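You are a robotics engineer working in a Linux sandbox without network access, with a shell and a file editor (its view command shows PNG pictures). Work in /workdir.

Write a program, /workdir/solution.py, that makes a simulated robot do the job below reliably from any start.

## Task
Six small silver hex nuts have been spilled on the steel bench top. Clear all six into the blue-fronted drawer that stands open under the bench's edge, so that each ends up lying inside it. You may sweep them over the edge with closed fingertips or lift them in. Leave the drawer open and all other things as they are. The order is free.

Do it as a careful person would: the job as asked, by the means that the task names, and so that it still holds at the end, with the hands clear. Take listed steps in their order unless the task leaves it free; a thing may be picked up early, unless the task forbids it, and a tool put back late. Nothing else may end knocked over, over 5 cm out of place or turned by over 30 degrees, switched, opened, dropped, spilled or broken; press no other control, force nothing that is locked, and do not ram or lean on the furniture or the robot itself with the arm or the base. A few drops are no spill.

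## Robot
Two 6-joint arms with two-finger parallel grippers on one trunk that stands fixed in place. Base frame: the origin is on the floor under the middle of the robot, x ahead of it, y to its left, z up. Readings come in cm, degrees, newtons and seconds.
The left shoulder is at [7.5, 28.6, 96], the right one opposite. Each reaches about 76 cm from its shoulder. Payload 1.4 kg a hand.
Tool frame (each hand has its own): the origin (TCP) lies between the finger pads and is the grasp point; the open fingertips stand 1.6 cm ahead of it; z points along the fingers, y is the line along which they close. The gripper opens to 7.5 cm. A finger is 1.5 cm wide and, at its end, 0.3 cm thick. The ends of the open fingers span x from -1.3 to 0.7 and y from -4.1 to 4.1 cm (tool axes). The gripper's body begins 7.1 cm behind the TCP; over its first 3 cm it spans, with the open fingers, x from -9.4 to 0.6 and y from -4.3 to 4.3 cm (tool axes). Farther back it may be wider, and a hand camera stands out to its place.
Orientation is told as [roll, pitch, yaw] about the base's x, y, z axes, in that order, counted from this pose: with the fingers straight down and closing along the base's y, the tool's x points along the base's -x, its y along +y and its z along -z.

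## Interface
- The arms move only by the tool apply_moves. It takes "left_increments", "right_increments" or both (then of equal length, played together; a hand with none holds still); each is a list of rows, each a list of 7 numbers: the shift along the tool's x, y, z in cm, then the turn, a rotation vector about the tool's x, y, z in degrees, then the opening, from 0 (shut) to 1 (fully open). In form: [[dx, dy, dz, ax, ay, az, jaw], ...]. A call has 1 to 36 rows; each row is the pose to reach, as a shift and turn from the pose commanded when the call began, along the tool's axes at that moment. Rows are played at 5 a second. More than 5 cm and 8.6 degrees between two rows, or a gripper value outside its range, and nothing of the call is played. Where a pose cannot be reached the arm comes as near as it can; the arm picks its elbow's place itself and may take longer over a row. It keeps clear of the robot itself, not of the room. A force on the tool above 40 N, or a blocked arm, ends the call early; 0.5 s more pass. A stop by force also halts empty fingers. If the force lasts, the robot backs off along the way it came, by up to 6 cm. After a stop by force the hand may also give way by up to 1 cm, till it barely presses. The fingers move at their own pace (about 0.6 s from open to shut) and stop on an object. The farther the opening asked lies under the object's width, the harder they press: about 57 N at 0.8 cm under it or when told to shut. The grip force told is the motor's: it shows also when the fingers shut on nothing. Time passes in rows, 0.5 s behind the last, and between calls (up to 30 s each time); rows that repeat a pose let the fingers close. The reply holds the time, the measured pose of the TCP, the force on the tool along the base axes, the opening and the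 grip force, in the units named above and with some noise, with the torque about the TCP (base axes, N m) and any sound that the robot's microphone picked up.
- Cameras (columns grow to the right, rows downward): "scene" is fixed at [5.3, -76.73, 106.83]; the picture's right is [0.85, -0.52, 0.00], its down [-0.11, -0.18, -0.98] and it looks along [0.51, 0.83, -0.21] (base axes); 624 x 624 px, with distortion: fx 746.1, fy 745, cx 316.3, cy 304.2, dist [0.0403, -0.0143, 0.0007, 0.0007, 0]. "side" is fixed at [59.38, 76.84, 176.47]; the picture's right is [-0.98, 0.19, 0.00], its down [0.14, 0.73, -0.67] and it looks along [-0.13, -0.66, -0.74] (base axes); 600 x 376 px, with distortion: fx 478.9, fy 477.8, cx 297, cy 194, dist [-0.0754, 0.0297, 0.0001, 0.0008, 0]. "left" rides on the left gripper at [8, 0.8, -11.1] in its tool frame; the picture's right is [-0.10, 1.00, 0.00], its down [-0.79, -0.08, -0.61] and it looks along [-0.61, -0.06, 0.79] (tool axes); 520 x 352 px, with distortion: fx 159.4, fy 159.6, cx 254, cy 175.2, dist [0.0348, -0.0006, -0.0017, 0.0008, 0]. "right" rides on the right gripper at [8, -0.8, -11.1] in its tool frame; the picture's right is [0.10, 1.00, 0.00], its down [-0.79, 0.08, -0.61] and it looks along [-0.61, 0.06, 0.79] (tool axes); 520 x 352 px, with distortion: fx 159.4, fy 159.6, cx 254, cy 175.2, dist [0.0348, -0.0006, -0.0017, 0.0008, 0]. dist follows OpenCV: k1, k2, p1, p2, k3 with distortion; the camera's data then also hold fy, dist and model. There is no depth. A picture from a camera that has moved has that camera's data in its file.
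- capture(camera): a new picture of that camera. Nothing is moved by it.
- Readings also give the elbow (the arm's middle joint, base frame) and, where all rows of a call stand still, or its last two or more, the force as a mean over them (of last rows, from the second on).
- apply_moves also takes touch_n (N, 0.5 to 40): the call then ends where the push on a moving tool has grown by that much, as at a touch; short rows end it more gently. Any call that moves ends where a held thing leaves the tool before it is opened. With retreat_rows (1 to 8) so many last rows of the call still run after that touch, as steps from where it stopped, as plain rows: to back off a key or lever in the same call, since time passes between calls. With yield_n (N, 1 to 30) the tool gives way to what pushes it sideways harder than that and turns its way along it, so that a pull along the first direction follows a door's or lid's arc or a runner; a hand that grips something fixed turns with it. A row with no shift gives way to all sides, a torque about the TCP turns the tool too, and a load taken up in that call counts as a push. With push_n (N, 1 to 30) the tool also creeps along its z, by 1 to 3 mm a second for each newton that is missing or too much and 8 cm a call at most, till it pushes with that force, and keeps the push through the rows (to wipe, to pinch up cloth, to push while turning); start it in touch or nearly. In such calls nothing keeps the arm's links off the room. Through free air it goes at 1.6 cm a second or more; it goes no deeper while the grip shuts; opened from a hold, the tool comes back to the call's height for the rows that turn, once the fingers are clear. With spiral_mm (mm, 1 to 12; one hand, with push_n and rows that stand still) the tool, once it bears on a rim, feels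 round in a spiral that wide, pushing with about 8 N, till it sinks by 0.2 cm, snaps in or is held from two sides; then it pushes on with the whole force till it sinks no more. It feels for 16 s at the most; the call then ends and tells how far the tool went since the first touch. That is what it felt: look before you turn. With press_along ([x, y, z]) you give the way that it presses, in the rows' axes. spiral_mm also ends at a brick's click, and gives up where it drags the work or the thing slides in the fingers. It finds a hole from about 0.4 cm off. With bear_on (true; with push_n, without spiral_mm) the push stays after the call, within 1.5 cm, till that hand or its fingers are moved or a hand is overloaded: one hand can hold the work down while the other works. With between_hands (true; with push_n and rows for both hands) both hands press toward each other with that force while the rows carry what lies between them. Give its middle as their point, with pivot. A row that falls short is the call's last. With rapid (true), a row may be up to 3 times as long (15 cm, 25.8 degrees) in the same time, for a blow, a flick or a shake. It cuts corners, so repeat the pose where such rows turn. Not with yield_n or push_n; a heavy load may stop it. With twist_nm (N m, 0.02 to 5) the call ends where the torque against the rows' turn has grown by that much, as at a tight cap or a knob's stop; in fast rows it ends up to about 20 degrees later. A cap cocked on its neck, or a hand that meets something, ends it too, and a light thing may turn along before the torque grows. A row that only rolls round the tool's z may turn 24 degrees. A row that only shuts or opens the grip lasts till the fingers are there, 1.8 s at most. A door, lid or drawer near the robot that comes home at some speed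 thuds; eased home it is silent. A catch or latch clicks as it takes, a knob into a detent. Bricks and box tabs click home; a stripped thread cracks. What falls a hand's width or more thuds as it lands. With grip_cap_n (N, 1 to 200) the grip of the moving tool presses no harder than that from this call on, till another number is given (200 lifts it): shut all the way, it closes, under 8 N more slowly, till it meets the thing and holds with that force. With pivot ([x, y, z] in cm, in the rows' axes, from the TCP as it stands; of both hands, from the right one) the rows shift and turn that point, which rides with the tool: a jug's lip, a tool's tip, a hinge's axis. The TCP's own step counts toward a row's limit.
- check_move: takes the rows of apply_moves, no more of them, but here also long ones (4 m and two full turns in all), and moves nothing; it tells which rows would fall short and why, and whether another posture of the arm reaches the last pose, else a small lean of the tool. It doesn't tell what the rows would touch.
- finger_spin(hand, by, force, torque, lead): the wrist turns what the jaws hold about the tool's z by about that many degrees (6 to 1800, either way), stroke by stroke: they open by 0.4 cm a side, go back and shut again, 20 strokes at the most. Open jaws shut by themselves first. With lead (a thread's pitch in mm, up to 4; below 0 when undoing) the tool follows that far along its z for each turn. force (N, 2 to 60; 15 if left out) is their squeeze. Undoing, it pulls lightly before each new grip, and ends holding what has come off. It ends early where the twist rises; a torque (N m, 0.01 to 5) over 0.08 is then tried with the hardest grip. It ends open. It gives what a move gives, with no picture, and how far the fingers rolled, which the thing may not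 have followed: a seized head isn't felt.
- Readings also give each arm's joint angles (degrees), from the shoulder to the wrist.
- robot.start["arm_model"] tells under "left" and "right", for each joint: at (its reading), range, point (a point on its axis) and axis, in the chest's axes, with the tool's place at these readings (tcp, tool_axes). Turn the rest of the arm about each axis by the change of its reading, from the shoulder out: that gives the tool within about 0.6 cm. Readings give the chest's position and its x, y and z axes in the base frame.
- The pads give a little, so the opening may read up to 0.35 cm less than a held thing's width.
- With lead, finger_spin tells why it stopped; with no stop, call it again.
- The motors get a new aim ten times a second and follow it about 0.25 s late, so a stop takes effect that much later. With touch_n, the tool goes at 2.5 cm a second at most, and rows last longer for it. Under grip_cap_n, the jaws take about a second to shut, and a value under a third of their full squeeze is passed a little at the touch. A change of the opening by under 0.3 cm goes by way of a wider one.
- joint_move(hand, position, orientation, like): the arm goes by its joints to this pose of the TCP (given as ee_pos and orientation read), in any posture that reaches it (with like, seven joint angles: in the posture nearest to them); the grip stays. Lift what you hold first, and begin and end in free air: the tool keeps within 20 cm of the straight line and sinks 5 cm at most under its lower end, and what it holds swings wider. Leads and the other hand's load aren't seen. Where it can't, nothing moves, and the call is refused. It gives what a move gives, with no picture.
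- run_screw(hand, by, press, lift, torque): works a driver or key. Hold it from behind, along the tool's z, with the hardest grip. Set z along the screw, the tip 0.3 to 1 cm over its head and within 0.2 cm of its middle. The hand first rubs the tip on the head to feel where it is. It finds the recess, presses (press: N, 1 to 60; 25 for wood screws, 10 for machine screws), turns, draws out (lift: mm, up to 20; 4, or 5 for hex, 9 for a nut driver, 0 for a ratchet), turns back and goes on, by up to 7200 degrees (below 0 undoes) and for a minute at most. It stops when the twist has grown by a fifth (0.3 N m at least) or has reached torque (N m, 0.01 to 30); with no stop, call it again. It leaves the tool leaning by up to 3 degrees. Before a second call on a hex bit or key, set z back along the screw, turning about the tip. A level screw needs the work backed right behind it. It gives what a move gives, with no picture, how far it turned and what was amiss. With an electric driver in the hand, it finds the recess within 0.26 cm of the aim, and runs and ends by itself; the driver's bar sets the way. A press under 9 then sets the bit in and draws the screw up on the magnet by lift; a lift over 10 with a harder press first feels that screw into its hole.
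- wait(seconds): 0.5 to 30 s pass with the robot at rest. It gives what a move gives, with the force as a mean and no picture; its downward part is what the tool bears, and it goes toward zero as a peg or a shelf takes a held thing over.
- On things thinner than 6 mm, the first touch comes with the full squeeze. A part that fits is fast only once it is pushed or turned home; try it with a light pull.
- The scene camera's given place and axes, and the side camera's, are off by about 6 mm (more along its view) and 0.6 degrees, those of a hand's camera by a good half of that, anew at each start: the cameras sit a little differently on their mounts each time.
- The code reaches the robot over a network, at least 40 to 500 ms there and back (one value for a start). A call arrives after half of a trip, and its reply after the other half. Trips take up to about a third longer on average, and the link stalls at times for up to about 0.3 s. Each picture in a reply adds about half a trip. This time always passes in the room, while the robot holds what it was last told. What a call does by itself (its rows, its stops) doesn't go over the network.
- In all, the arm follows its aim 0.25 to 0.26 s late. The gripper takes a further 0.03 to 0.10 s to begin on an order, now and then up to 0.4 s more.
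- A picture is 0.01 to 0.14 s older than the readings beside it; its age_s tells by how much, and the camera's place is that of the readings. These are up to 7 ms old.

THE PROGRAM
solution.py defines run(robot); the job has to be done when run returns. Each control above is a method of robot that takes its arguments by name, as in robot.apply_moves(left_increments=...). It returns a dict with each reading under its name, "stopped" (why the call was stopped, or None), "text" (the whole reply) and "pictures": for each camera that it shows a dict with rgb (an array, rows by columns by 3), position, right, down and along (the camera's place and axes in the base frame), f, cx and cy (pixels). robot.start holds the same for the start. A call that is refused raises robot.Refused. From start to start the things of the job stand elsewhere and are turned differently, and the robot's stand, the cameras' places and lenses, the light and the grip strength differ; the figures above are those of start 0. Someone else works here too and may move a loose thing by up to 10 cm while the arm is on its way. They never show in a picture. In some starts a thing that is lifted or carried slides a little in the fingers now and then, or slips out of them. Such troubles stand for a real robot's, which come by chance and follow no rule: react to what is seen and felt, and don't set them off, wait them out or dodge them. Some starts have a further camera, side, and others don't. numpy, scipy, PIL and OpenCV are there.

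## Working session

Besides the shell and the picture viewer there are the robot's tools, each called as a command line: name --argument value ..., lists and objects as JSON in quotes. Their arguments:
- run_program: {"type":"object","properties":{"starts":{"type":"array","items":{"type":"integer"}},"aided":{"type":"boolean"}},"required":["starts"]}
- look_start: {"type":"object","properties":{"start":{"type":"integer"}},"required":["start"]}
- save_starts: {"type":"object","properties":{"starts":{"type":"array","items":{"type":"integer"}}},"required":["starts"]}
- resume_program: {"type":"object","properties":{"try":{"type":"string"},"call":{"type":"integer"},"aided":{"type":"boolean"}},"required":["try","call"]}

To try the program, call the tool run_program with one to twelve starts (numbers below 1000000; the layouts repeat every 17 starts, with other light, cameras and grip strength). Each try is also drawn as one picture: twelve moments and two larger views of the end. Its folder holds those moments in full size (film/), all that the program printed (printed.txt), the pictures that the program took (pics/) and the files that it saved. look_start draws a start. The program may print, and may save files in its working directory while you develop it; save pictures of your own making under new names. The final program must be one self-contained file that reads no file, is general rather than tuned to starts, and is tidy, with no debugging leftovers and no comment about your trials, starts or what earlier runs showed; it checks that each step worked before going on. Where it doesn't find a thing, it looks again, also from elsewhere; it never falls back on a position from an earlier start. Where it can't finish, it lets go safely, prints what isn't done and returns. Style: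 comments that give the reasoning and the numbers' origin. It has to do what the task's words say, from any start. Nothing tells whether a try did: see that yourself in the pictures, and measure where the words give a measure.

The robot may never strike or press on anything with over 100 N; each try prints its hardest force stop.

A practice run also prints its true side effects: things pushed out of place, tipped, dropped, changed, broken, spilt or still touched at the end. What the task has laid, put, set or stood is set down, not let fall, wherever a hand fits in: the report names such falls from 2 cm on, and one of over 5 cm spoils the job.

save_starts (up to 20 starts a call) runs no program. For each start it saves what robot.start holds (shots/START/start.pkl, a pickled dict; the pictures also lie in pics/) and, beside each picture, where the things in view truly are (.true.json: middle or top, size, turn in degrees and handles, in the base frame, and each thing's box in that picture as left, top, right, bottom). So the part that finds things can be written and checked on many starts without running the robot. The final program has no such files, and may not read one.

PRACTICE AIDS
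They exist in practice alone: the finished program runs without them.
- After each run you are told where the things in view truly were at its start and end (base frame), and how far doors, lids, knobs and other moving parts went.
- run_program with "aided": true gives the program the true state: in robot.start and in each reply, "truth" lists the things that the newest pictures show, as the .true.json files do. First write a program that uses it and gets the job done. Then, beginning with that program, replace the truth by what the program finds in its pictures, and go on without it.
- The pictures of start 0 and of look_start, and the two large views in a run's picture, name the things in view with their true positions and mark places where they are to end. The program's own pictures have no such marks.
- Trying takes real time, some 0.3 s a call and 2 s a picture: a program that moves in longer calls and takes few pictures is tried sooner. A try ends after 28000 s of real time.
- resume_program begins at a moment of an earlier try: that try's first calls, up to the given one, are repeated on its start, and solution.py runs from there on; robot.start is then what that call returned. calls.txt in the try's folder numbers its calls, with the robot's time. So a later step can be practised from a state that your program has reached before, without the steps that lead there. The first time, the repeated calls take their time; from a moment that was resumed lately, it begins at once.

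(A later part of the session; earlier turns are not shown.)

```bash
cd /workdir && cat main.py
```

```text
"""Clear six hex nuts from the bench top into the open drawer under its edge.

Each nut is pinched, carried low over the bench and set down on the drawer's
floor.  The readings of the hands are off by degrees and millimetres, so all is
measured with the hand cameras, which are rigid with the fingers, and heights
are found by touch.  Lengths are in cm and angles in degrees, in the base frame;
the robot stands square to the bench, whose edge therefore runs along y.
"""
from functools import cached_property

import cv2
import numpy as np
from scipy.optimize import least_squares
from scipy.spatial.transform import Rotation

NUT_COUNT = 6
NUT_HEIGHT = 0.8          # an M10 nut: 1.6 across its flats, 1.85 across its corners
NUT_RADIUS = 0.93

# Sizes of the furniture, measured in pictures.  Where it stands is found anew.
FRONT_WIDTH = 54.6        # the blue drawer front
FRONT_THICKNESS = 1.9
FRONT_DROP = 3.4          # from the bench top down to the top of that front
FLOOR_DROP = 15.6         # from the bench top down to the drawer's floor
FREE_DEPTH = 29.5         # the bench's front strip, less 2 cm to spare; tall fixtures stand behind it

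# The gripper, in tool axes.
FULL_OPENING = 7.5
RELEASE_OPENING = 3.2                 # frees a nut by 0.7 cm a side
CARRY_HEIGHT = 2.0                    # the arm hangs up to 1 cm under its aim; the rest clears other nuts
TIP = np.array([0.5, 0.0, 1.6])       # the fingers' corner that touches first when they point forward
TIP_GAP = 0.25                        # how far that seen corner stands off the bench at the first touch
PAD = np.array([-0.3, 0.0, 1.25])     # middle of the pads (x from -1.3 to 0.7), level with a nut's middle
BODY = np.array([-3.0, 0.0, -8.5])    # middle of the 8.6 cm wide plate that carries the fingers
BODY_CORNERS = np.array([[-9.4, -4.3, -7.1], [-9.4, 4.3, -7.1]])   # its corners that stand out ahead
WRIST = np.array([-4.4, 0.0, -24.0])  # the wrist's pitch joint, from the arm model
FINGERS_DOWN = np.diag([-1.0, 1.0, -1.0])
UP = np.array([0.0, 0.0, 1.0])


class Trouble(Exception):
    """A step did not work; the message says which."""


def turn(vector):
    return Rotation.from_rotvec(vector, degrees=True).as_matrix()


def turn_vector(matrix):
    return Rotation.from_matrix(matrix).as_rotvec(degrees=True)


def attitude(tilt, heading=0.0):
    """Tool axes with the fingers `tilt` from straight down, towards `heading`."""
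    return turn([0, 0, heading]) @ turn([0, -tilt, 0]) @ FINGERS_DOWN


def grid(xs, ys, z):
    return np.stack(np.broadcast_arrays(xs[:, None], ys[None, :], z), -1)


# ------------------------------------------------------------------ the hands

class Shot:
    """A hand camera's picture, with the tool pose that was read when it was taken."""

    def __init__(self, picture, tcp, axes, width):
        self.rgb = picture["rgb"].astype(np.float32)
        self.grey = self.rgb.mean(2)
        # Ratios of colours do not depend on the light; 12 tames the grain of dark pixels.
        log = np.log(cv2.GaussianBlur(self.rgb, (0, 0), 0.7) + 12)
        self.lightness = log.mean(2)
        self.blueness = log[..., 2] - (log[..., 0] + log[..., 1]) / 2
        self.greenness = log[..., 1] - (log[..., 0] + log[..., 2]) / 2
        self.matrix = np.array([[picture["f"], 0, picture["cx"]],
                                [0, picture.get("fy", picture["f"]), picture["cy"]], [0, 0, 1.0]])
        self.dist = np.array(picture.get("dist", np.zeros(5)), float)
        self.place = np.array(picture["position"], float)
        self.frame = np.array([picture["right"], picture["down"], picture["along"]], float).T
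        self.tcp, self.axes, self.width = tcp, axes, width


class View:
    """A shot's geometry, once the readings' error and the camera's mounting are allowed for.

    `error` is a turn about the TCP and a shift, both along the base axes; `mount`
    is the camera's shift along the tool axes.
    """

    def __init__(self, shot, error, mount):
        self.shot, self.mount = shot, mount
        fix = turn(error[:3])
        self.frame = fix @ shot.frame
        self.place = shot.tcp + error[3:] + fix @ (shot.place - shot.tcp + shot.axes @ mount)

    def pixels(self, points):
        local = (points - self.place) @ self.frame
        depth = np.maximum(local[..., 2], 1e-3)
        x, y = (np.clip(local[..., k] / depth, -3, 3) for k in (0, 1))
        k1, k2, p1, p2, k3 = self.shot.dist
        r2 = x * x + y * y
        radial = 1 + r2 * (k1 + r2 * (k2 + r2 * k3))
        bent = np.stack([x * radial + 2 * p1 * x * y + p2 * (r2 + 2 * x * x),
                         y * radial + 2 * p2 * x * y + p1 * (r2 + 2 * y * y)], -1)
        return bent * np.diag(self.shot.matrix)[:2] + self.shot.matrix[:2, 2]

    def on_level(self, pixels, z):
        """The points at height z that these pixels show."""
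        flat = cv2.undistortPoints(np.array(pixels, float).reshape(-1, 1, 2), self.shot.matrix, self.shot.dist)
        rays = np.c_[flat[:, 0], np.ones(len(flat))] @ self.frame.T
        return self.place + rays * ((z - self.place[2]) / rays[:, 2:])

    @cached_property
    def clear(self):
        """A mask of the pixels that neither the tapering fingers nor the body behind them cover."""
        shot = self.shot
        finger = np.array([[0.6, -0.1, 1.7], [0.6, 0.5, 1.7], [0.7, 3.2, -5.5], [0.7, 3.2, -7.5],
                           [0.7, -0.1, -7.5], [-4.5, -0.1, -4.0]]) + [0, shot.width / 2, 0]
        body = np.array([[x, y, z] for x, z in ((0.7, -6), (-9.4, -12)) for y in (-5, 5)])
        as_read, mask = View(shot, np.zeros(6), self.mount), np.ones(shot.grey.shape, np.uint8)
        for part in (finger, finger * [1, -1, 1], body):
            outline = as_read.pixels(shot.tcp + part @ shot.axes.T).round().astype(np.int32)
            cv2.fillConvexPoly(mask, cv2.convexHull(outline), 0)
        return mask

    def sample(self, image, points):
        """The image's values at a grid of points, and which of those points can be seen."""
        u, v = np.moveaxis(self.pixels(points).astype(np.float32), -1, 0)
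        return (cv2.remap(image, u, v, cv2.INTER_CUBIC, borderMode=cv2.BORDER_REPLICATE),
                cv2.remap(self.clear, u, v, cv2.INTER_NEAREST))


class Hand:
    """One arm, steered by its fingertips (TIP) in corrected coordinates."""

    def __init__(self, robot, name):
        self.robot, self.name = robot, name
        self.side = 1 if name == "left" else -1
        self.reading = robot.start
        self.command = self.read_pose()   # rows count from the commanded pose, which no reply tells
        self.opening = FULL_OPENING
        self.error = np.zeros(6)          # the correction now in force, as in View
        self.arm_error = np.zeros(3)      # the readings' turn error while the arm points along x
        self.mount = np.zeros(3)
        self.bench = None                 # the furniture, as this arm's readings place it
        self.touches = []                 # where the fingertips have met the bench top
        self.looks_harder = False         # also for nuts on edge, and between the fixtures
        joints = np.array(robot.start["arm_model"][name]["point"]) + robot.start["chest position"]
        self.column = joints[0][:2]       # the arm's upright first axis
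        self.shoulder = np.array([np.linalg.norm(joints[1][:2] - self.column), joints[1][2]])

    def report(self, message):
        print(f"{self.name} hand: {message}")

    def read_pose(self):
        angles = self.reading[self.name + "_orientation"]
        return (np.array(self.reading[self.name + "_ee_pos"], float),
                Rotation.from_euler("xyz", angles, degrees=True).as_matrix() @ FINGERS_DOWN)

    def bearing(self, xy):
        return np.degrees(np.arctan2(xy[1] - self.column[1], xy[0] - self.column[0]))

    def work_at(self, xy):
        """The turn error comes from the joints, so it swings round with the arm."""
        self.error = np.r_[turn(self.bearing(xy) * UP) @ self.arm_error, 0, 0, 0]

    def stretch(self, tip, axes):
        """The distance from shoulder to wrist in this pose; the straight arm has 51.6 cm."""
        wrist = tip + turn(-self.error[:3]) @ axes @ (WRIST - TIP)
        return np.linalg.norm([np.linalg.norm(wrist[:2] - self.column), wrist[2]] - self.shoulder)

    def corrected(self, tcp, axes):
        axes = turn(self.error[:3]) @ axes
        return tcp + self.error[3:] + axes @ TIP, axes

    @property
    def tip(self):
        return self.corrected(*self.read_pose())[0]

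    @property
    def axes(self):
        return self.corrected(*self.read_pose())[1]

    @property
    def aim(self):
        return self.corrected(*self.command)[0]

    @property
    def width(self):
        return self.reading[self.name + "_gripper_width"]

    def move(self, tip, axes=None, opening=None, step=3.0, rest=1):
        """Go there in a straight line, `step` cm a row, and stand for `rest` rows."""
        tip0, axes0 = self.corrected(*self.command)
        swing = np.zeros(3) if axes is None else turn_vector(axes @ axes0.T)
        shift = np.asarray(tip, float) - tip0
        if opening is not None:
            self.opening = opening
        count = int(np.ceil(max(np.linalg.norm(shift) / step, np.linalg.norm(swing) / 6, 1) - 1e-6))
        poses = []
        for share in [k / count for k in range(1, count + 1)] + [1.0] * rest:
            now = turn(swing * share) @ axes0
            poses.append((tip0 + shift * share - now @ TIP - self.error[3:], turn(-self.error[:3]) @ now))
        for first in range(0, len(poses), 36):
            tcp, frame = self.command
            part = poses[first:first + 36]
            rows = [np.r_[frame.T @ (p - tcp), turn_vector(frame.T @ a), self.opening / FULL_OPENING].tolist()
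                    for p, a in part]
            try:
                self.reading = self.robot.apply_moves(**{self.name + "_increments": rows})
            except self.robot.Refused as refusal:
                raise Trouble(f"a move was refused: {refusal}") from refusal
            self.command = part[-1]
            if self.reading["stopped"] or "out of reach" in self.reading["text"]:
                self.command = self.read_pose()   # as the controller does in either case
                if self.reading["stopped"] or np.linalg.norm(self.command[0] - part[-1][0]) > 3:
                    raise Trouble(self.reading["stopped"] or "a place was out of reach")

    def shift(self, by, **how):
        return self.move(self.aim + by, **how)

    def set_opening(self, opening):
        self.shift(np.zeros(3), opening=opening, rest=4)

    def go_to_height(self, z, step=1.5):
        self.move(np.r_[self.aim[:2], z], step=step)

    def feel_down(self, expected):
        """Sink, in ever shorter steps, until something bears the hand, and rest on it lightly.

        A surface shows as force where the arm is folded and stiff (13 N/cm), and
        more as a stall where it is stretched and soft (4 N/cm).  So each cm of stall
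        counts as 3 N; in free air, friction brings that sum to 4 N at most.
        """
        stall = 0
        while self.tip[2] > expected - 3:
            before = self.tip[2]
            step = np.clip((self.aim[2] - expected) / 3.5, 0.4, 1.2)
            self.shift(-step * UP, step=step / 2)
            stall = stall + step if before - self.tip[2] < 0.3 * step else 0
            if self.reading[self.name + "_wrist_force"][2] + 3 * stall > (8 if stall else 14):
                self.shift(0.7 * max(stall, 0.4) * UP)
                return
        raise Trouble("no surface was felt where one was seen")

    def shoot(self):
        picture = self.robot.capture(camera=self.name)["pictures"][self.name]
        return Shot(picture, *self.read_pose(), self.width)

    def view(self, shot=None):
        return View(shot or self.shoot(), self.error, self.mount)

    def top_at(self, xy):
        """The bench top's height in this arm's readings, which sag more the farther it reaches."""
        if not self.touches:
            return self.bench.top
        touches = np.array(self.touches)
        weights = 1 / (np.sum((touches[:, :2] - xy) ** 2, 1) + 4) ** 2
        return float(weights @ touches[:, 2] / weights.sum())

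    def park(self):
        """Up and out to the arm's own side, where the other arm has the bench to itself."""
        self.move([27, self.side * 34, self.shoulder[1] + 2], attitude(8))


# ----------------------------------------------------- finding bench and drawer

class Bench:
    """x of the bench's edge and of the drawer front's inner face, y of the drawer's middle, z of the top."""

    def __init__(self, edge, front, middle, top):
        self.edge, self.front, self.middle, self.top = edge, front, middle, top

    def feature(self, name):
        """A straight, level edge: the axis across it, its place on that axis and its height."""
        rim = self.top - FRONT_DROP
        return {"edge": (0, self.edge, self.top),
                "inner": (0, self.front, rim),
                "outer": (0, self.front - FRONT_THICKNESS, rim),
                "left end": (1, self.middle + FRONT_WIDTH / 2, rim),
                "right end": (1, self.middle - FRONT_WIDTH / 2, rim)}[name]

    def misses(self, view, sightings):
        """How far the sighted pixels lie off their edges."""
        misses = []
        for name, pixels in sightings.items():
            axis, place, z = self.feature(name)
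            misses.extend(view.on_level(pixels, z)[:, axis] - place)
        return np.array(misses)


def steps_up(view, image, points):
    """For each column of a grid of points: where the image rises most steeply, and by how much."""
    values, visible = view.sample(image, points)
    k = np.arange(-12.0, 13.0)
    kernel = k * np.exp(-k * k / 50)
    rise = cv2.filter2D(values, -1, (kernel / kernel[k > 0].sum())[:, None])
    rise *= cv2.erode(visible, np.ones((13, 1)))
    return points[rise.argmax(0), np.arange(points.shape[1])], rise.max(0)


def find_line(view, bench, name, margin):
    """Two pixels on one of the long edges, sought within `margin` of where it is expected; or None."""
    shot = view.shot
    # The blue stands about 0.4 above its surroundings, the lit top about 0.3 above the slab's face.
    image, least = {"edge": (shot.lightness, 0.06), "inner": (-shot.blueness, 0.12),
                    "outer": (shot.blueness, 0.12)}[name]
    _, x, z = bench.feature(name)
    points, rise = steps_up(view, image, grid(x + np.arange(-margin, margin, 0.05),
                                              bench.middle + np.arange(-23, 23, 0.3), z))
    points = points[rise > least]
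    on_line = np.zeros(len(points), bool)
    for k, a in enumerate(points):
        for b in points[k + 10::4]:
            slope = (b[0] - a[0]) / (b[1] - a[1])
            near = np.abs(points[:, 0] - a[0] - slope * (points[:, 1] - a[1])) < 0.15
            if abs(slope) < 0.25 and near.sum() > on_line.sum():
< truncated lines 319-519 >
...arange(*ys, 0.1), top + NUT_HEIGHT)
    flat, visible = view.sample(view.shot.grey, points)
    if not visible.any():
        return []
    usual = [np.median(values[visible > 0]) for values in (flat, view.sample(view.shot.greenness, points)[0])]
    usable = cv2.erode(visible, np.ones((11, 11)), borderValue=0)
    smooth = cv2.GaussianBlur(flat, (0, 0), 0.8)
    offsets = np.round(circle(np.zeros(3), 6.3, np.radians(np.arange(0, 360, 30)))[0, :, :2]).astype(int)
    face = np.sort([np.roll(smooth, offset, (0, 1)) for offset in offsets], 0)[:2].mean(0)
    bore = (face - cv2.GaussianBlur(flat, (0, 0), 1.3)) / (np.abs(face) + 20)
    # A rod's dark end can score up to 0.36; a plainer bore is a nut's, even with others close by.
    candidates = [centre for centre, score in peaks(points, bore * usable, 0.2)
                  if score > 0.45 or stands_alone(view, centre, has_bore=True)]
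    if bare_until is not None:
        edges = view.sample(np.hypot(*np.gradient(view.shot.lightness)), points)[0] * visible
        candidates += [centre for centre, _ in peaks(points, cv2.GaussianBlur(edges, (0, 0), 5) * usable, 0.08)
                       if centre[0] < bare_until and stands_alone(view, centre, has_bore=False)]
    nuts = []
    for centre in candidates:
        if on_plain_ground(view, centre, *usual) and not any(hidden_by(view, nut, centre) for nut in nuts):
            nuts.append(centre)
    return [nut[:2] for nut in nuts]


def nuts_on_bench(hand, view, top, around, reach):
    """The nuts within `reach` of the place `around`, the nearest first."""
    edge, (x, y) = hand.bench.edge, around
    # Far nuts can seem 3 cm farther than they are, and one may have been moved 10 cm back.
    back = edge + FREE_DEPTH + 3.5
    xs = (np.clip(x - reach - 1, edge - 1.2, back - 3),
          np.clip(x + reach + 1, edge + 5, back + 8 if hand.looks_harder else back))
    nuts = find_nuts(view, top, xs, (y - reach - 1, y + reach + 1), back if hand.looks_harder else None)
    nuts = [nut for nut in nuts if np.linalg.norm(nut - around) < reach]
    return sorted(nuts, key=lambda nut: np.linalg.norm(nut - around))


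def overreach(hand, tip, axes):
    """How far the gripper's body would stand out beyond the bench's free strip."""
    return (tip + (BODY_CORNERS - TIP) @ axes.T)[:, 0].max() - hand.bench.edge - FREE_DEPTH


def shortfall(hand, tip, axes):
    """How far this pose lies beyond an arm that is 1 cm short of straight."""
    return hand.stretch(tip, axes) - 50.6


def easy_attitude(hand, tip, heading):
    """The most upright hand (15 to 45 degrees of tilt) that the arm and the bench allow there.

    Upright, the camera sees best how far ahead a nut lies; beyond 45 degrees it
    would near the bench.  Tilt keeps the elbow bent and the body off the fixtures.
    """
    for tilt in range(15, 46, 2):
        axes = attitude(tilt, heading)
        if shortfall(hand, tip, axes) < -3 and overreach(hand, tip, axes) < 0:
            break
    return axes


def survey(hand, across):
    """The nuts that this hand sees from above the bench, `across` cm to its own side."""
    bench, y, nuts = hand.bench, hand.side * across, []
    # These looks have the bench clear of the fingers as far back as 20, 30 and 40 cm.
    for depth, height in ((9, 12), (20, 8), (25, 9))[:3 if hand.looks_harder else 2]:
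        tip = np.array([bench.edge + depth, y, bench.top + height])
        hand.work_at(tip)
        hand.move(tip, easy_attitude(hand, tip, hand.bearing(tip) / 2), FULL_OPENING)
        found = nuts_on_bench(hand, hand.view(), hand.top_at(tip[:2]), tip[:2], 24)
        nuts += [nut for nut in found if all(np.linalg.norm(nut - other) > 2.5 for other in nuts)]
    return nuts


# ------------------------------------------------------------ picking a nut up

def plan_grasp(hand, nut, others, attempt):
    """Tool axes and opening that keep the fingers off the other nuts; a new attempt comes from another side."""
    tip = np.r_[nut, hand.top_at(nut) + 1]
    options = []
    for swing in range(-50, 51, 10):
        axes = easy_attitude(hand, tip, hand.bearing(nut) + swing)
        beyond = shortfall(hand, tip, axes)
        strain = (max(0, beyond + 3) + 10 * max(0, beyond) + 4 * max(0, overreach(hand, tip, axes))
                  + 8 * (1 + axes[2, 2]))
        for opening in (4.2, 3.7, 3.2):
            fingers = [nut + side * (opening / 2 + 0.2) * axes[:2, 1] for side in (-1, -0.5, 0.5, 1)]
            room = min([np.linalg.norm(finger - other) for finger in fingers for other in others], default=9)
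            overhang = max(0, hand.bench.edge + 1 - min(finger[0] for finger in fingers))
            cost = (abs(swing - (0, 25, -25)[attempt % 3]) / 40 + (4.2 - opening) / 2
                    + 3 * max(0, 2.4 - room) + overhang + strain)
            options.append((cost, axes, opening))
    return min(options, key=lambda option: option[0])[1:]


def pad_offset(hand, nut):
    """The level shift that would bring the pads' middle to the nut."""
    return np.r_[nut - (hand.tip + hand.axes @ (PAD - TIP))[:2], 0]


def approach(hand, nut, others, attempt):
    """Hover short of the nut and look; follow it if it has been moved.  Returns the view and its pixel."""
    for _ in range(4):
        hand.work_at(nut)
        axes, opening = plan_grasp(hand, nut, others, attempt)
        top = hand.top_at(nut)
        above = np.r_[nut, top + 4.5]
        short = 2 + max(0, shortfall(hand, above, axes) + 1, overreach(hand, above, axes) - 1)
        hand.move(above - short * np.cross(axes[:, 1], UP), axes, opening)
        view = hand.view()
        seen = nuts_on_bench(hand, view, top, nut, 12)
        if not seen:
            break
        if np.linalg.norm(seen[0] - nut) < 1.5:
            return view, view.pixels(np.r_[seen[0], top + NUT_HEIGHT])
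        nut, *others = seen
    raise Trouble("no nut lies where one was seen")


def straddle(hand, view, pixel):
    """Stand the open fingertips on the bench on either side of the nut that this pixel shows.

    The touch gives the camera's height above the bench, and with that one picture
    tells where the nut lies from the pads, whatever the arm's errors are.
    Returns the point of the bench top that the nut lies on.
    """
    axes, top = hand.axes, hand.top_at(hand.tip[:2])
    across, ahead = axes[:, 1], np.cross(axes[:, 1], UP)
    # Past 32 degrees of tilt the camera is too low to judge distance once the tips are down.
    look_first = axes[2, 2] > -np.cos(np.radians(32))
    # On its way down the soft arm drifts about 0.3 cm ahead of its aim.
    goal = hand.aim + pad_offset(hand, view.on_level(pixel, top + NUT_HEIGHT)[0, :2]) - 0.3 * ahead
    # Until that touch the distance is unsure, so the first one is made short of the fixtures.
    goal -= max(0, overreach(hand, goal, axes)) * ahead
    # The 1.5 cm wide pads spit out a nut that is 0.7 cm off; friction allows little better than 0.3.
    for tolerance in (0.3, 0.35, 0.4, 0.5, 0.6):
        goal -= max(0, shortfall(hand, np.r_[goal[:2], top], axes)) * ahead
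        hand.move(np.r_[goal[:2], top + 1.8], step=0.8)
        shot = hand.shoot() if look_first else None
        hand.feel_down(top)
        top = hand.tip[2] - TIP_GAP
        nut = view.on_level(pixel, top + NUT_HEIGHT)[0, :2]
        closer = hand.view(shot)
        # Where a finger hides the nut, the last sighting stands.
        for nut in nuts_on_bench(hand, closer, top, nut, 2.5)[:1]:
            view, pixel = closer, closer.pixels(np.r_[nut, top + NUT_HEIGHT])
        offset = pad_offset(hand, nut)
        if abs(offset @ across) < 0.6 and abs(offset @ ahead) < tolerance:
            return np.r_[nut, top]
        # Coming in the same way again makes friction leave the hand equally far from its aim.
        goal += offset
        hand.go_to_height(top + 3)
        hand.move(np.r_[goal[:2], top + 4.5] - 2 * ahead, step=1)
    raise Trouble("the fingers could not be set round the nut")


def pick(hand, nut, others, attempt):
    """Pinch the nut that was seen about here, and lift it just clear of the others."""
    touch = straddle(hand, *approach(hand, nut, others, attempt))
    hand.set_opening(0)
    if not holds(hand):
        hand.set_opening(RELEASE_OPENING)
        raise Trouble("the fingers did not shut on a nut")
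    hand.touches.append(touch)
    hand.go_to_height(hand.tip[2] + CARRY_HEIGHT, step=0.8)


def holds(hand):
    """A nut measures 0.8 to 1.85 cm, however it lies; the pads give by up to 0.35 cm."""
    return hand.opening == 0 and 0.4 < hand.width < 2.0


# -------------------------------------------------- setting it down in the drawer

class Row:
    """The row of nuts on the drawer's floor; spots are in cm to the left of the drawer's middle."""

    def __init__(self):
        self.taken = []
        self.count = 0

    def free_spot(self, side, seen=()):
        """The first spot from this hand's side with 3.2 cm of room for nut and fingers, else the roomiest.

        The row ends before the tape measure on the right, and on the left where the
        camera would near the drawer's wall.  `seen` may add nuts that fell in.
        """
        others = self.taken + [s for s in seen if all(abs(s - spot) > 1.5 for spot in self.taken)]
        spots = np.arange(-6.5, 12.1, 0.1)[::-side]
        return max(spots, key=lambda spot: min([3.2] + [abs(spot - other) for other in others]))


def sight_gap(hand):
    """Refine the hand's pose by the two edges of the gap that it hangs in.  Returns the view.

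    If they are not made out, the pose stays: it is good to 0.5 cm and the way down is felt.
    """
    shot, before = hand.shoot(), hand.error
    try:
        found = find_edges(hand.view(shot), hand.bench, 3)
    except Trouble:
        return hand.view(shot)

    def residuals(error):
        misses = hand.bench.misses(View(shot, error, hand.mount), found)
        return np.r_[misses / 0.1, (error - before) / [1.5, 1.5, 1.5, 0.5, 0.5, 0.5]]

    fit = least_squares(residuals, before)
    if np.abs(fit.fun).max() < 3:
        hand.error = fit.x
    return hand.view(shot)


def nuts_in_drawer(view, bench):
    return find_nuts(view, bench.top - FLOOR_DROP, (bench.front, bench.edge + 3),
                     (bench.middle - 25, bench.middle + 25))


def set_down(hand, row):
    """Carry the nut to the drawer and let go of it on the floor.

    The gap is about 12 cm wide.  Turned sideways, the gripper takes 8.6 cm of it
    and its camera rides along it; a lean towards the robot spares the wrist's range.
    """
    bench = hand.bench
    axes = turn([0, -10, 0]) @ attitude(15, -90 * hand.side)
    x = (bench.edge + bench.front) / 2 - (axes @ (BODY - TIP))[0]
    y = bench.middle + row.free_spot(hand.side)
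    floor = bench.top - FLOOR_DROP
    # The way is low and meets the edge only over the drawer, so a nut that slips is not lost.
    hand.work_at([x, y])
    level = hand.top_at([bench.edge, y]) + CARRY_HEIGHT
    hand.move([bench.edge + 6, y, level], axes, step=2)
    hand.move([x - 1, y, level], step=2)
    hand.go_to_height(bench.top - 4)
    lying = nuts_in_drawer(sight_gap(hand), bench)
    spot = row.free_spot(hand.side, [nut[1] - bench.middle for nut in lying if abs(nut[0] - x) < 3])
    drift = (hand.tip - hand.aim) * [1, 1, 0]     # the arm will sink on as far off its aim as it is now
    hand.move([x, bench.middle + spot, bench.top - 5] - drift, axes, step=1.2)
    hand.feel_down(floor)
    if not holds(hand):
        raise Trouble("the nut slipped out on the way")
    row.taken.append(spot)
    if hand.tip[2] > floor + 2:
        raise Trouble("something is in the way in the drawer")
    # Just off the floor, the opening fingers cannot drag the drawer along its runners.
    hand.go_to_height(hand.tip[2] + 0.3)
    hand.set_opening(RELEASE_OPENING)
    row.count += 1


def withdraw(hand):
    """Come straight up; a nut that is still held is laid back on the bench."""
    bench = hand.bench
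    hand.go_to_height(max(hand.aim[2], bench.top + 5))
    if holds(hand):
        back = np.array([bench.edge + 6, hand.aim[1], bench.top + 4])
        hand.move(back, easy_attitude(hand, back, hand.bearing(back)), step=2)
        hand.feel_down(hand.top_at(back[:2]))
        hand.set_opening(RELEASE_OPENING)
        hand.go_to_height(bench.top + 5)


# ---------------------------------------------------------------- the whole job

def clear_side(hand, across, row):
    """Put away the nuts on this hand's half of the bench, looking afresh for each.

    The nearest goes first, so that none lies in the way of the next.
    """
    failures = []

    def attempts(nut):
        return sum(np.linalg.norm(nut - failure) < 2.5 for failure in failures)

    while row.count < NUT_COUNT and len(failures) < 12:
        nuts = survey(hand, across)
        # The halves overlap by as much as the two arms' readings may disagree.
        mine = [nut for nut in nuts if hand.side * nut[1] > -2 and attempts(nut) < 3]
        if not mine:
            break
        nut = min(mine, key=lambda nut: (attempts(nut), nut[0]))
        try:
            pick(hand, nut, [other for other in nuts if other is not nut], attempts(nut))
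            set_down(hand, row)
        except Trouble as trouble:
            hand.report(trouble)
            failures.append(nut)
        withdraw(hand)


def count_in_drawer(hand):
    """How many nuts the camera sees from straight above the gap."""
    bench = hand.bench
    tip = np.array([bench.edge + 1, bench.middle + hand.side * 3, bench.top + 4])
    hand.work_at(tip)
    hand.move(tip, attitude(10), FULL_OPENING)
    return len(nuts_in_drawer(hand.view(), bench))


def stand_clear(hand):
    """Empty the hand and park it; a move that is stopped is taken up again."""
    for _ in range(3):
        try:
            if hand.bench is not None:
                withdraw(hand)
            hand.park()
            return
        except Trouble as trouble:
            hand.report(trouble)


def run(robot):
    hands = [Hand(robot, "left"), Hand(robot, "right")]
    row, seen = Row(), 0
    for hand in hands:
        stand_clear(hand)
    # One round does the job.  If a nut is left over, the others look for it harder and from elsewhere.
    for across, harder in ((13, False), (13, True), (28, True), (5, True)):
        for hand in hands:
            hand.looks_harder = harder
            try:
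                locate_bench(hand)
                clear_side(hand, across, row)
                seen = count_in_drawer(hand)
            except Trouble as trouble:
                hand.report(trouble)
            stand_clear(hand)
        if row.count == NUT_COUNT or harder and seen >= NUT_COUNT:
            print(f"Done: {row.count} nuts were set down in the drawer, and {seen} are seen in it.")
            return
    print(f"Not done: of {NUT_COUNT} nuts, {row.count} were set down in the drawer and {seen} are seen in it.")
```

```bash
cd /workdir && cat dev.py && cat exp2.py cases.py && cat c1.py && cat st.py && cat ed.py && ls runs | tail -20
```

```text
# ---- practice wrapper
import pickle as _pk
np.set_printoptions(precision=2,suppress=True,linewidth=200)
_log=open('dev.txt','w'); _shots=[]; _S={'truth':[],'n':0}
def _p(*a): print(*a,file=_log,flush=True)
class _R:
    def __init__(s,r): s.r=r; s.start={**(_pk.load(open('/workdir/shots/0/start.pkl','rb')) if 'arm_model' not in r.start else {}),**r.start}; s.Refused=r.Refused; _S['truth']=r.start.get('truth',[])
    def __getattr__(s,n):
        def f(**k):
            L=getattr(s.r,n)(**k); _S['n']+=1
            if 'truth' in L: _S['truth']=L['truth']
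            if n=='capture': _S['pic']=L['pictures'][k['camera']]
            extra=[l for l in L['text'].split('\n') if any(w in l for w in('out of reach','sound','hear','thud','micro','click'))]
            if L['stopped'] or extra: _p('   !!',_S['n'],L['stopped'],extra)
            return L
        return f
def _nuts(): return np.array([t['centre'] for t in _S['truth'] if t['name']=='nut']).reshape(-1,3)
_mv=Hand.move
def _move(s,*a,**k):
    r=_mv(s,*a,**k); _p('   mv',_S['n'],s.name[0],s.reading['clock'],'aim',s.aim,'lag',s.tip-s.aim,'F',s.reading[s.name+'_wrist_force'],'w',s.width); return r
Hand.move=_move
_sh=Hand.shoot
def _shoot(s):
    import sys
    r=_sh(s); f=sys._getframe(1); names=[]
    while f and len(names)<5: names.append(f.f_code.co_name); f=f.f_back
    _shots.append(dict(hand=s.name,pic=_S['pic'],tcp=r.tcp,axes=r.axes,error=s.error.copy(),mount=s.mount.copy(),truth=_S['truth'],who=names,width=s.width,n=_S['n'],bench=vars(s.bench).copy() if s.bench else None,finds=[])); r.rec=_shots[-1]; return r
Hand.shoot=_shoot
def _wrap(name,post):
    if name not in globals(): return
    f=globals()[name]
    def g(*a,**k):
        try: r=f(*a,**k)
        except Trouble as e: _p(name,'TROUBLE',_S['n'],e); raise
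        post(r,*a); return r
    globals()[name]=g
def _fn(r,view,top,xs,ys,*a): view.shot.rec['finds'].append(dict(place=view.place,frame=view.frame,top=top,xs=xs,ys=ys,nuts=r))
_wrap('find_nuts',_fn)
_wrap('locate_bench',lambda r,h:_p('BENCH',h.name,np.array(list(vars(h.bench).values())),h.error[:3]))
_wrap('fit_mount',lambda r,*s:_p('MOUNT',r))
_wrap('survey',lambda r,h,*s:_p('SURVEY',_S['n'],h.name,np.round(r,1).tolist()))
_wrap('count_in_drawer',lambda r,h,*s:_p('COUNT',_S['n'],h.name,r))
_wrap('set_down',lambda r,h,*s:_p('DONE',_S['n'],h.name))
_wrap('sight_gap',lambda r,h:_p('GAP',_S['n'],h.name,h.error))
_wrap('nuts_on_bench',lambda r,h,v,top,xy,reach:r and reach<20 and _p('NEAR',_S['n'],h.name,'top %.2f'%top,len(r),r[0],'off',(lambda o:np.array([np.cross(h.axes[:,1],UP)@o,h.axes[:,1]@o]))(pad_offset(h,r[0])),'tilt %.0f'%np.degrees(np.arccos(-h.axes[2,2]))))
_wrap('pick',lambda r,h,*a:_p('PICKED',_S['n'],h.name,'w',h.width,'tip',h.tip,[(t['centre'],t['tilt']) for t in _S['truth'] if t['name']=='nut' and t['centre'][2]>83]))
_fd=Hand.feel_down
def _feel(s,*a):
    r=_fd(s,*a); _p('FELT',_S['n'],s.name,s.tip,'rel top %.2f'%(s.tip[2]-s.bench.top),[(t['centre'],t['foot_top_z'][0]) for t in _S['truth'] if t['name']=='nut' and t['tilt']>5 and t['tilt']<175])
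    if SCENE and s.tip[2]<75: s.robot.capture(camera='scene')
    return r
Hand.feel_down=_feel
SCENE=False
_run=run
def run(robot):
    try: _run(_R(robot))
    finally: _pk.dump(_shots,open('shots.pkl','wb'))

_real=run
def run(robot):
    hands={n:Hand(robot,n) for n in ("left","right")}
    for h in hands.values(): stand_clear(h)
    for name,hand in hands.items():
        locate_bench(hand); b=hand.bench
        key=(round(b.edge/5)*5,round(b.middle/5)*5); done=[]
        for depth,dy,*more in CASES[key][name]:
            for attempt in range(3):
              try:
                nuts=survey(hand,13)
                c=[n for n in nuts if hand.side*n[1]>-5 and 1<n[0]-b.edge<28 and all(np.linalg.norm(n-d)>3.5 for d in done)]
                if not c: break
                nut=min(c,key=lambda n:n[0]); pick(hand,nut,[n for n in nuts if n is not nut],0)
                xy=np.array([b.edge+depth,b.middle+dy]); hand.work_at(xy)
                axes=easy_attitude(hand,np.r_[xy,b.top],more[0] if more else 0)
                hand.move(np.r_[min(xy[0],b.edge+22),xy[1],b.top+5],axes); hand.move(np.r_[xy,b.top+4],step=1); hand.feel_down(b.top)
                hand.set_opening(2.8); hand.go_to_height(b.top+5); hand.move(np.r_[min(xy[0],b.edge+22),xy[1],b.top+5],step=1); done.append(xy); break
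              except Trouble as e: _p('EXPT',e); hand.set_opening(3.5); hand.go_to_height(b.top+5)
        stand_clear(hand)
    robot.start={**robot.start,**hand.reading}
    _p('REAL',_S['n'])
    cmd={n:h.command for n,h in hands.items()}; init=Hand.__init__
    def again(s,r,n): init(s,r,n); s.command=cmd[n]
    Hand.__init__=again
    _real(robot)

CASES={(35,0):dict(left=[(30.5,11),(1,20),(15,36)],right=[(34.5,-6,5),(28.5,-21),(14,-37)]),
       (35,5):dict(left=[(32.5,18.5),(27,2.5),(12,8),(12,10.3)],right=[(33,-7,10),(28,-15)]),
       (40,-5):dict(left=[(29,11,-10),(27.5,24)],right=[(30.5,-6,10),(27.5,-22),(10,-8),(12.2,-8)]),
       (35,-5):dict(left=[(31,17),(1,10)],right=[(36,-6,5),(0.8,-14),(28,-30)])}
from ev import *
ims=[]
for a in sys.argv[1:]:
  run,ns=a.split(':'); ns=[int(n) for n in ns.split(',')]
  for s in shots([run]):
    if s['n'] in ns:
        im=np.asarray(s['pic']['rgb'])[:,:,::-1]; im=cv2.resize(im[60:230,155:365],None,fx=2,fy=2,interpolation=cv2.INTER_CUBIC)
        sh=M.Shot(s['pic'],s['tcp'],s['axes'],s['width']); v=M.View(sh,s['error'],s['mount'])
        for f in s['finds']:
            for n in f['nuts']:
                u=(v.pixels(np.r_[n,f['top']+.8])-[155,60]+.5)*2; cv2.circle(im,(int(u[0]),int(u[1])),2,(0,0,255),-1)
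        im=im[::-1,::-1].copy(); cv2.putText(im,f"{run[9:]}:{s['n']}",(2,14),0,.5,(0,255,255),1); ims.append(im)
montage(ims,4,'v/a.png')
import sys,re,glob,numpy as np
for pat in sys.argv[1:]:
  for f in sorted(glob.glob(f'runs/{pat}/dev.txt')):
    T=open(f).read().split('\n'); out=[]; n=0; mx=0
    for l in T:
        if l.startswith('FELT') and 'rel top -1' not in l.replace('rel top -1.','x'): n+=1
        if l.startswith('NEAR'): tilt=l.split()[-1]
        if l.startswith('PICKED'): out.append(f"{l.split()[2][0]}{n}/t{tilt}/w{l.split()[4]}"); n=0
        if 'TROUBLE' in l or '!!' in l or 'MOUNT None' in l: out.append('\n     <'+l.strip()[:150]+'>')
        if l.startswith('REAL'): out.append('\n  '+l)
        if l.startswith('COUNT'): out.append('C'+l.split()[-1])
        if l.startswith('   mv'):
            x=[float(x) for x in re.findall(r'-?\d+\.?\d*',l)]; mx=max(mx,np.linalg.norm(x[8:11]))
    print(f[5:-8],'F%.0f'%mx,*out)
s=open('main.py').read()
def rep(a,b,new):
    global s
    i=s.index(a); j=s.index(b,i) if b else len(s)
    s=s[:i]+new+s[j:]
def sub(a,b):
    global s
    assert s.count(a)==1,(a,s.count(a))
    s=s.replace(a,b)
def save(): open('main.py','w').write(s)
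017_start12
017_start15
017_start2
017_start7
018_start126
018_start127
018_start128
018_start129
018_start130
018_start131
018_start132
018_start133
018_start134
018_start135
018_start136
018_start140
019_start0
019_start11
019_start2
019_start7
```

```bash
cd /workdir && sed -n 315,525p main.py
```

```text
            slope = (b[0] - a[0]) / (b[1] - a[1])
            near = np.abs(points[:, 0] - a[0] - slope * (points[:, 1] - a[1])) < 0.15
            if abs(slope) < 0.25 and near.sum() > on_line.sum():
                on_line = near
    if on_line.sum() < 16:
        return None
    line = np.polyfit(points[on_line, 1], points[on_line, 0], 1)
    ys = np.percentile(points[on_line, 1], [10, 90])
    return view.pixels(np.c_[np.polyval(line, ys), ys, [z, z]])


def find_edges(view, bench, margin):
    """The bench's edge, and that top edge of the blue front which is its outline from here."""
    rim = "inner" if view.place[0] < bench.front else "outer"
    lines = {name: find_line(view, bench, name, margin) for name in ("edge", rim)}
    if any(pixels is None for pixels in lines.values()):
        raise Trouble("the edges of bench and drawer were not seen")
    return lines


def find_ends(view, bench):
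    """A pixel on either end of the blue front's top face."""
    ends = {}
    for name, inward in (("left end", -1), ("right end", 1)):
        _, y, z = bench.feature(name)
        strip = grid(bench.front - np.linspace(0.5, 1.3, 5), y + inward * np.arange(-7, 7, 0.05), z)
        points, rise = steps_up(view, view.shot.blueness, strip.transpose(1, 0, 2))
        if np.median(rise) < 0.1:
            raise Trouble("the ends of the drawer front were not seen")
        ends[name] = view.pixels(np.median(points, 0)[None])
    return ends


def guess_bench(view):
    """A first idea from the largest blue patch, whose known width tells how far below it is."""
    # Whatever the camera's colour cast, the paint is about 0.43 bluer than the picture's median.
    blue = view.shot.blueness > np.median(view.shot.blueness) + 0.27
    count, labels, stats, _ = cv2.connectedComponentsWithStats(blue.astype(np.uint8))
    if count < 2 or stats[1:, cv2.CC_STAT_AREA].max() < 1000:
        raise Trouble("no blue drawer front was seen")
    pixels = np.argwhere(labels == 1 + stats[1:, cv2.CC_STAT_AREA].argmax())[:, ::-1]
    rays = view.on_level(pixels, view.place[2] - 1) - view.place
    points = view.place + rays * FRONT_WIDTH / np.ptp(rays[:, 1])
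    front = np.median(points[:, 0]) + FRONT_THICKNESS / 2
    # A drawer that takes the hand stands out by some 12 cm; the search round this is wide.
    return Bench(front + 12, front, (points[:, 1].min() + points[:, 1].max()) / 2, points[0, 2] + FRONT_DROP)


def fit_bench(hand, seen):
    """The furniture's place and the hand's turn error that suit all (shot, sightings) in `seen`."""
    before = np.array([hand.bench.edge, hand.bench.front, hand.bench.middle, hand.bench.top])

    def residuals(x):
        error = np.r_[x[:3], 0, 0, 0]
        misses = [Bench(*x[3:]).misses(View(shot, error, hand.mount), found) for shot, found in seen]
        # Edges are good to 1.5 mm and the readings to 3 degrees; the last term only keeps the fit bounded.
        return np.r_[np.concatenate(misses) / 0.15, x[:3] / 3, (x[3:] - before) / 5]

    fit = least_squares(residuals, np.r_[hand.error[:3], before])
    if np.abs(fit.fun).max() > 5:
        raise Trouble("the edges that were seen do not fit a drawer")
    hand.error, hand.bench = np.r_[fit.x[:3], 0, 0, 0], Bench(*fit.x[3:])


def sight_bench(hand, x, y):
    """Look at the drawer from two heights: that tells its place apart from the hand's own tilt."""
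    hand.error = np.zeros(6)
    hand.move([x, y, hand.shoulder[1] + 1.5], attitude(0), opening=0)
    high = hand.shoot()
    hand.bench = guess_bench(hand.view(high))
    fit_bench(hand, [(high, find_edges(hand.view(high), hand.bench, 8))])
    view = hand.view(high)
    seen = [(high, {**find_edges(view, hand.bench, 2), **find_ends(view, hand.bench)})]
    fit_bench(hand, seen)
    hand.move([hand.bench.front + 4, y, hand.bench.top + 4], attitude(0))
    low = hand.shoot()
    seen.append((low, find_edges(hand.view(low), hand.bench, 4)))
    fit_bench(hand, seen)
    calibrate_mount(hand)
    fit_bench(hand, seen)
    hand.arm_error = turn(-hand.bearing(low.tcp) * UP) @ hand.error[:3]


def locate_bench(hand):
    """Find the furniture from before the robot's chest, at shoulder height, where the hands begin."""
    for x, y in ((26, 4), (24, 1), (28, 7), (23, 6)):
        try:
            return sight_bench(hand, x, hand.side * y)
        except Trouble as trouble:
            hand.report(trouble)
    hand.bench = None
    raise Trouble("the open drawer was not found")


def find_fingertip(shot, near):
    """The pixel of the black finger's point that lies near this one, or None."""
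    left, top = (int(round(c)) - 16 for c in near)
    patch = cv2.resize(shot.grey[top:top + 33, left:left + 33], None, fx=4, fy=4, interpolation=cv2.INTER_CUBIC)
    dark, light = np.percentile(patch[-16:], 10), np.median(patch[:66])
    _, labels = cv2.connectedComponents((patch < (dark + light) / 2).astype(np.uint8))
    if light < 1.6 * dark or not labels[-1].any():
        return None
    rows, columns = np.nonzero(labels == np.bincount(labels[-1][labels[-1] > 0]).argmax())
    # The finger comes in from below and ends in a point; anything blunter has merged with it.
    if rows.min() == 0 or np.ptp(columns[rows < rows.min() + 16]) > 32:
        return None
    point = np.array([columns[rows < rows.min() + 4].mean(), rows.min()])
    return (point + 0.5) / 4 - 0.5 + [left, top]


def fit_mount(shot):
    """The camera's shift that puts the open fingertips where the picture shows them, or None."""
    half = shot.width / 2 + 0.15      # the points lie half a fingertip outside the pads' faces
    tips = shot.tcp + (TIP + [[0, -half, 0], [0, half, 0]]) @ shot.axes.T

    def expected(mount):
        return View(shot, np.zeros(6), mount).pixels(tips)

    found = [find_fingertip(shot, pixel) for pixel in expected(np.zeros(3))]
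    if any(pixel is None for pixel in found):
        return None
    fit = least_squares(lambda mount: (expected(mount) - found).ravel(), np.zeros(3))
    return fit.x if np.abs(fit.fun).max() < 1.2 and np.linalg.norm(fit.x) < 2.5 else None


def calibrate_mount(hand):
    """Find how the camera sits on the gripper, with the plain bench top behind the fingertips."""
    for depth, y in ((4, 12), (6, 18), (2, 24), (8, 6), (4, 30)):
        hand.move([hand.bench.edge + depth, hand.side * y, hand.bench.top + 8], attitude(10), FULL_OPENING)
        mount = fit_mount(hand.shoot())
        if mount is not None:
            hand.mount = mount
            return
    hand.report("the fingertips were not seen; the camera is taken to sit as stated")


# ----------------------------------------------------------------- finding nuts

def circle(centre, radius, angles):
    return centre + radius * np.c_[np.cos(angles), np.sin(angles), np.zeros(len(angles))][None]


def on_plain_ground(view, centre, usual_grey, usual_greenness):
    """Is the ground round this spot even, and like the rest of the surface?"""
    away = np.arctan2(*(centre - view.place)[1::-1])
    # The nut's side hides the ground on the camera's side, so that part of the circle is left out.
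    arc = circle(centre, 1.7, away + np.radians(np.arange(-120, 121, 12)))
    ground, visible = view.sample(view.shot.grey, arc)
    if visible.sum() < 6:
        return False
    level = np.median(ground[visible > 0])
    even = np.mean(np.abs(ground[visible > 0] - level) < 0.18 * level)
    hue = np.median(view.sample(view.shot.greenness, arc)[0][visible > 0])
    # The drawer's paint is about 0.12 greener than the bench.
    return even > 0.6 and level > 0.55 * usual_grey and abs(hue - usual_greenness) < 0.06


def stands_alone(view, centre, has_bore):
    """Has this spot the sharp edges of polished facets, and do they end within a nut's size?"""
    if has_bore:
        centre = centre - UP * NUT_HEIGHT / 2
    sight = (centre - view.place) / np.linalg.norm(centre - view.place)
    across = np.cross(sight, UP) / np.linalg.norm(sight[:2])
    a, b = np.mgrid[-25:26, -25:26] / 10
    patch, visible = view.sample(view.shot.grey,
                                 centre + a[..., None] * across + b[..., None] * np.cross(across, sight))
    visible = cv2.erode(visible, np.ones((7, 7)))
    edges = np.hypot(*np.gradient(np.log(np.abs(cv2.GaussianBlur(patch, (0, 0), 1)) + 12))) * visible
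    inner = np.percentile(edges[np.hypot(a, b) < 1.1], 80)   # about 0.2 on a nut, under 0.1 on a stain
    # Spokes from 1.2 to 2.2 cm out and 1 cm wide; a rod has an edge in every cross-section of one.
    angle, out, aside = np.meshgrid(np.radians(np.arange(0, 360, 10)), np.arange(12, 23, 2),
                                    np.arange(-5, 6), indexing="ij")
    spokes = (np.round(25 + out * np.cos(angle) - aside * np.sin(angle)).astype(int),
              np.round(25 + out * np.sin(angle) + aside * np.cos(angle)).astype(int))
    if not has_bore:
        # With so little to go by, whatever a finger hides is taken to be more of a rod.
        return inner > 0.11 and (edges + 1 - visible)[spokes].max(2).min(1).max() < 0.45 * inner
    # A line that passes behind a nut fills a spoke too, but only a rod's end is lopsided.
    weights = np.maximum(edges - 0.03, 0) * (np.abs(a) < 2) * (np.abs(b) < 0.9)
    lopsided = abs(np.sum(weights * a)) > 0.25 * weights.sum()
    return inner > 0.06 and not (lopsided and edges[spokes].max(2).min(1).max() > 0.6 * inner)


def peaks(points, score, least):
    """The points where the score peaks above `least`, each with its score, the highest first."""
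    found = (score == cv2.dilate(score, np.ones((13, 13)))) & (score > least)
    return sorted(zip(points[found], score[found]), key=lambda peak: -peak[1])


def hidden_by(view, nut, point):
    """Does the line of sight through `point` meet this nut (its face or its dark flank)?"""
    ray = point - view.place
    below = point + np.linspace(0, NUT_HEIGHT, 9)[:, None] * ray / -ray[2]
    return np.linalg.norm(below[:, :2] - nut[:2], axis=1).min() < NUT_RADIUS + 0.3


def find_nuts(view, top, xs, ys, bare_until=None):
    """Middles (x, y) of the nuts on a level surface at height `top`, within these ranges.

    The picture is redrawn as if from above, 1 mm a pixel.  A nut's face may be
    brighter or duller than the bench, but its bore is darker than the face all round.
    Up to x = `bare_until`, any glinting thing of that size counts: a nut on edge may hide its bore.
    """
    points = grid(np.arange(*xs, 0.1), np.arange(*ys, 0.1), top + NUT_HEIGHT)
    flat, visible = view.sample(view.shot.grey, points)
    if not visible.any():
        return []
    usual = [np.median(values[visible > 0]) for values in (flat, view.sample(view.shot.greenness, points)[0])]
    usable = cv2.erode(visible, np.ones((11, 11)), borderValue=0)
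    smooth = cv2.GaussianBlur(flat, (0, 0), 0.8)
    offsets = np.round(circle(np.zeros(3), 6.3, np.radians(np.arange(0, 360, 30)))[0, :, :2]).astype(int)
```

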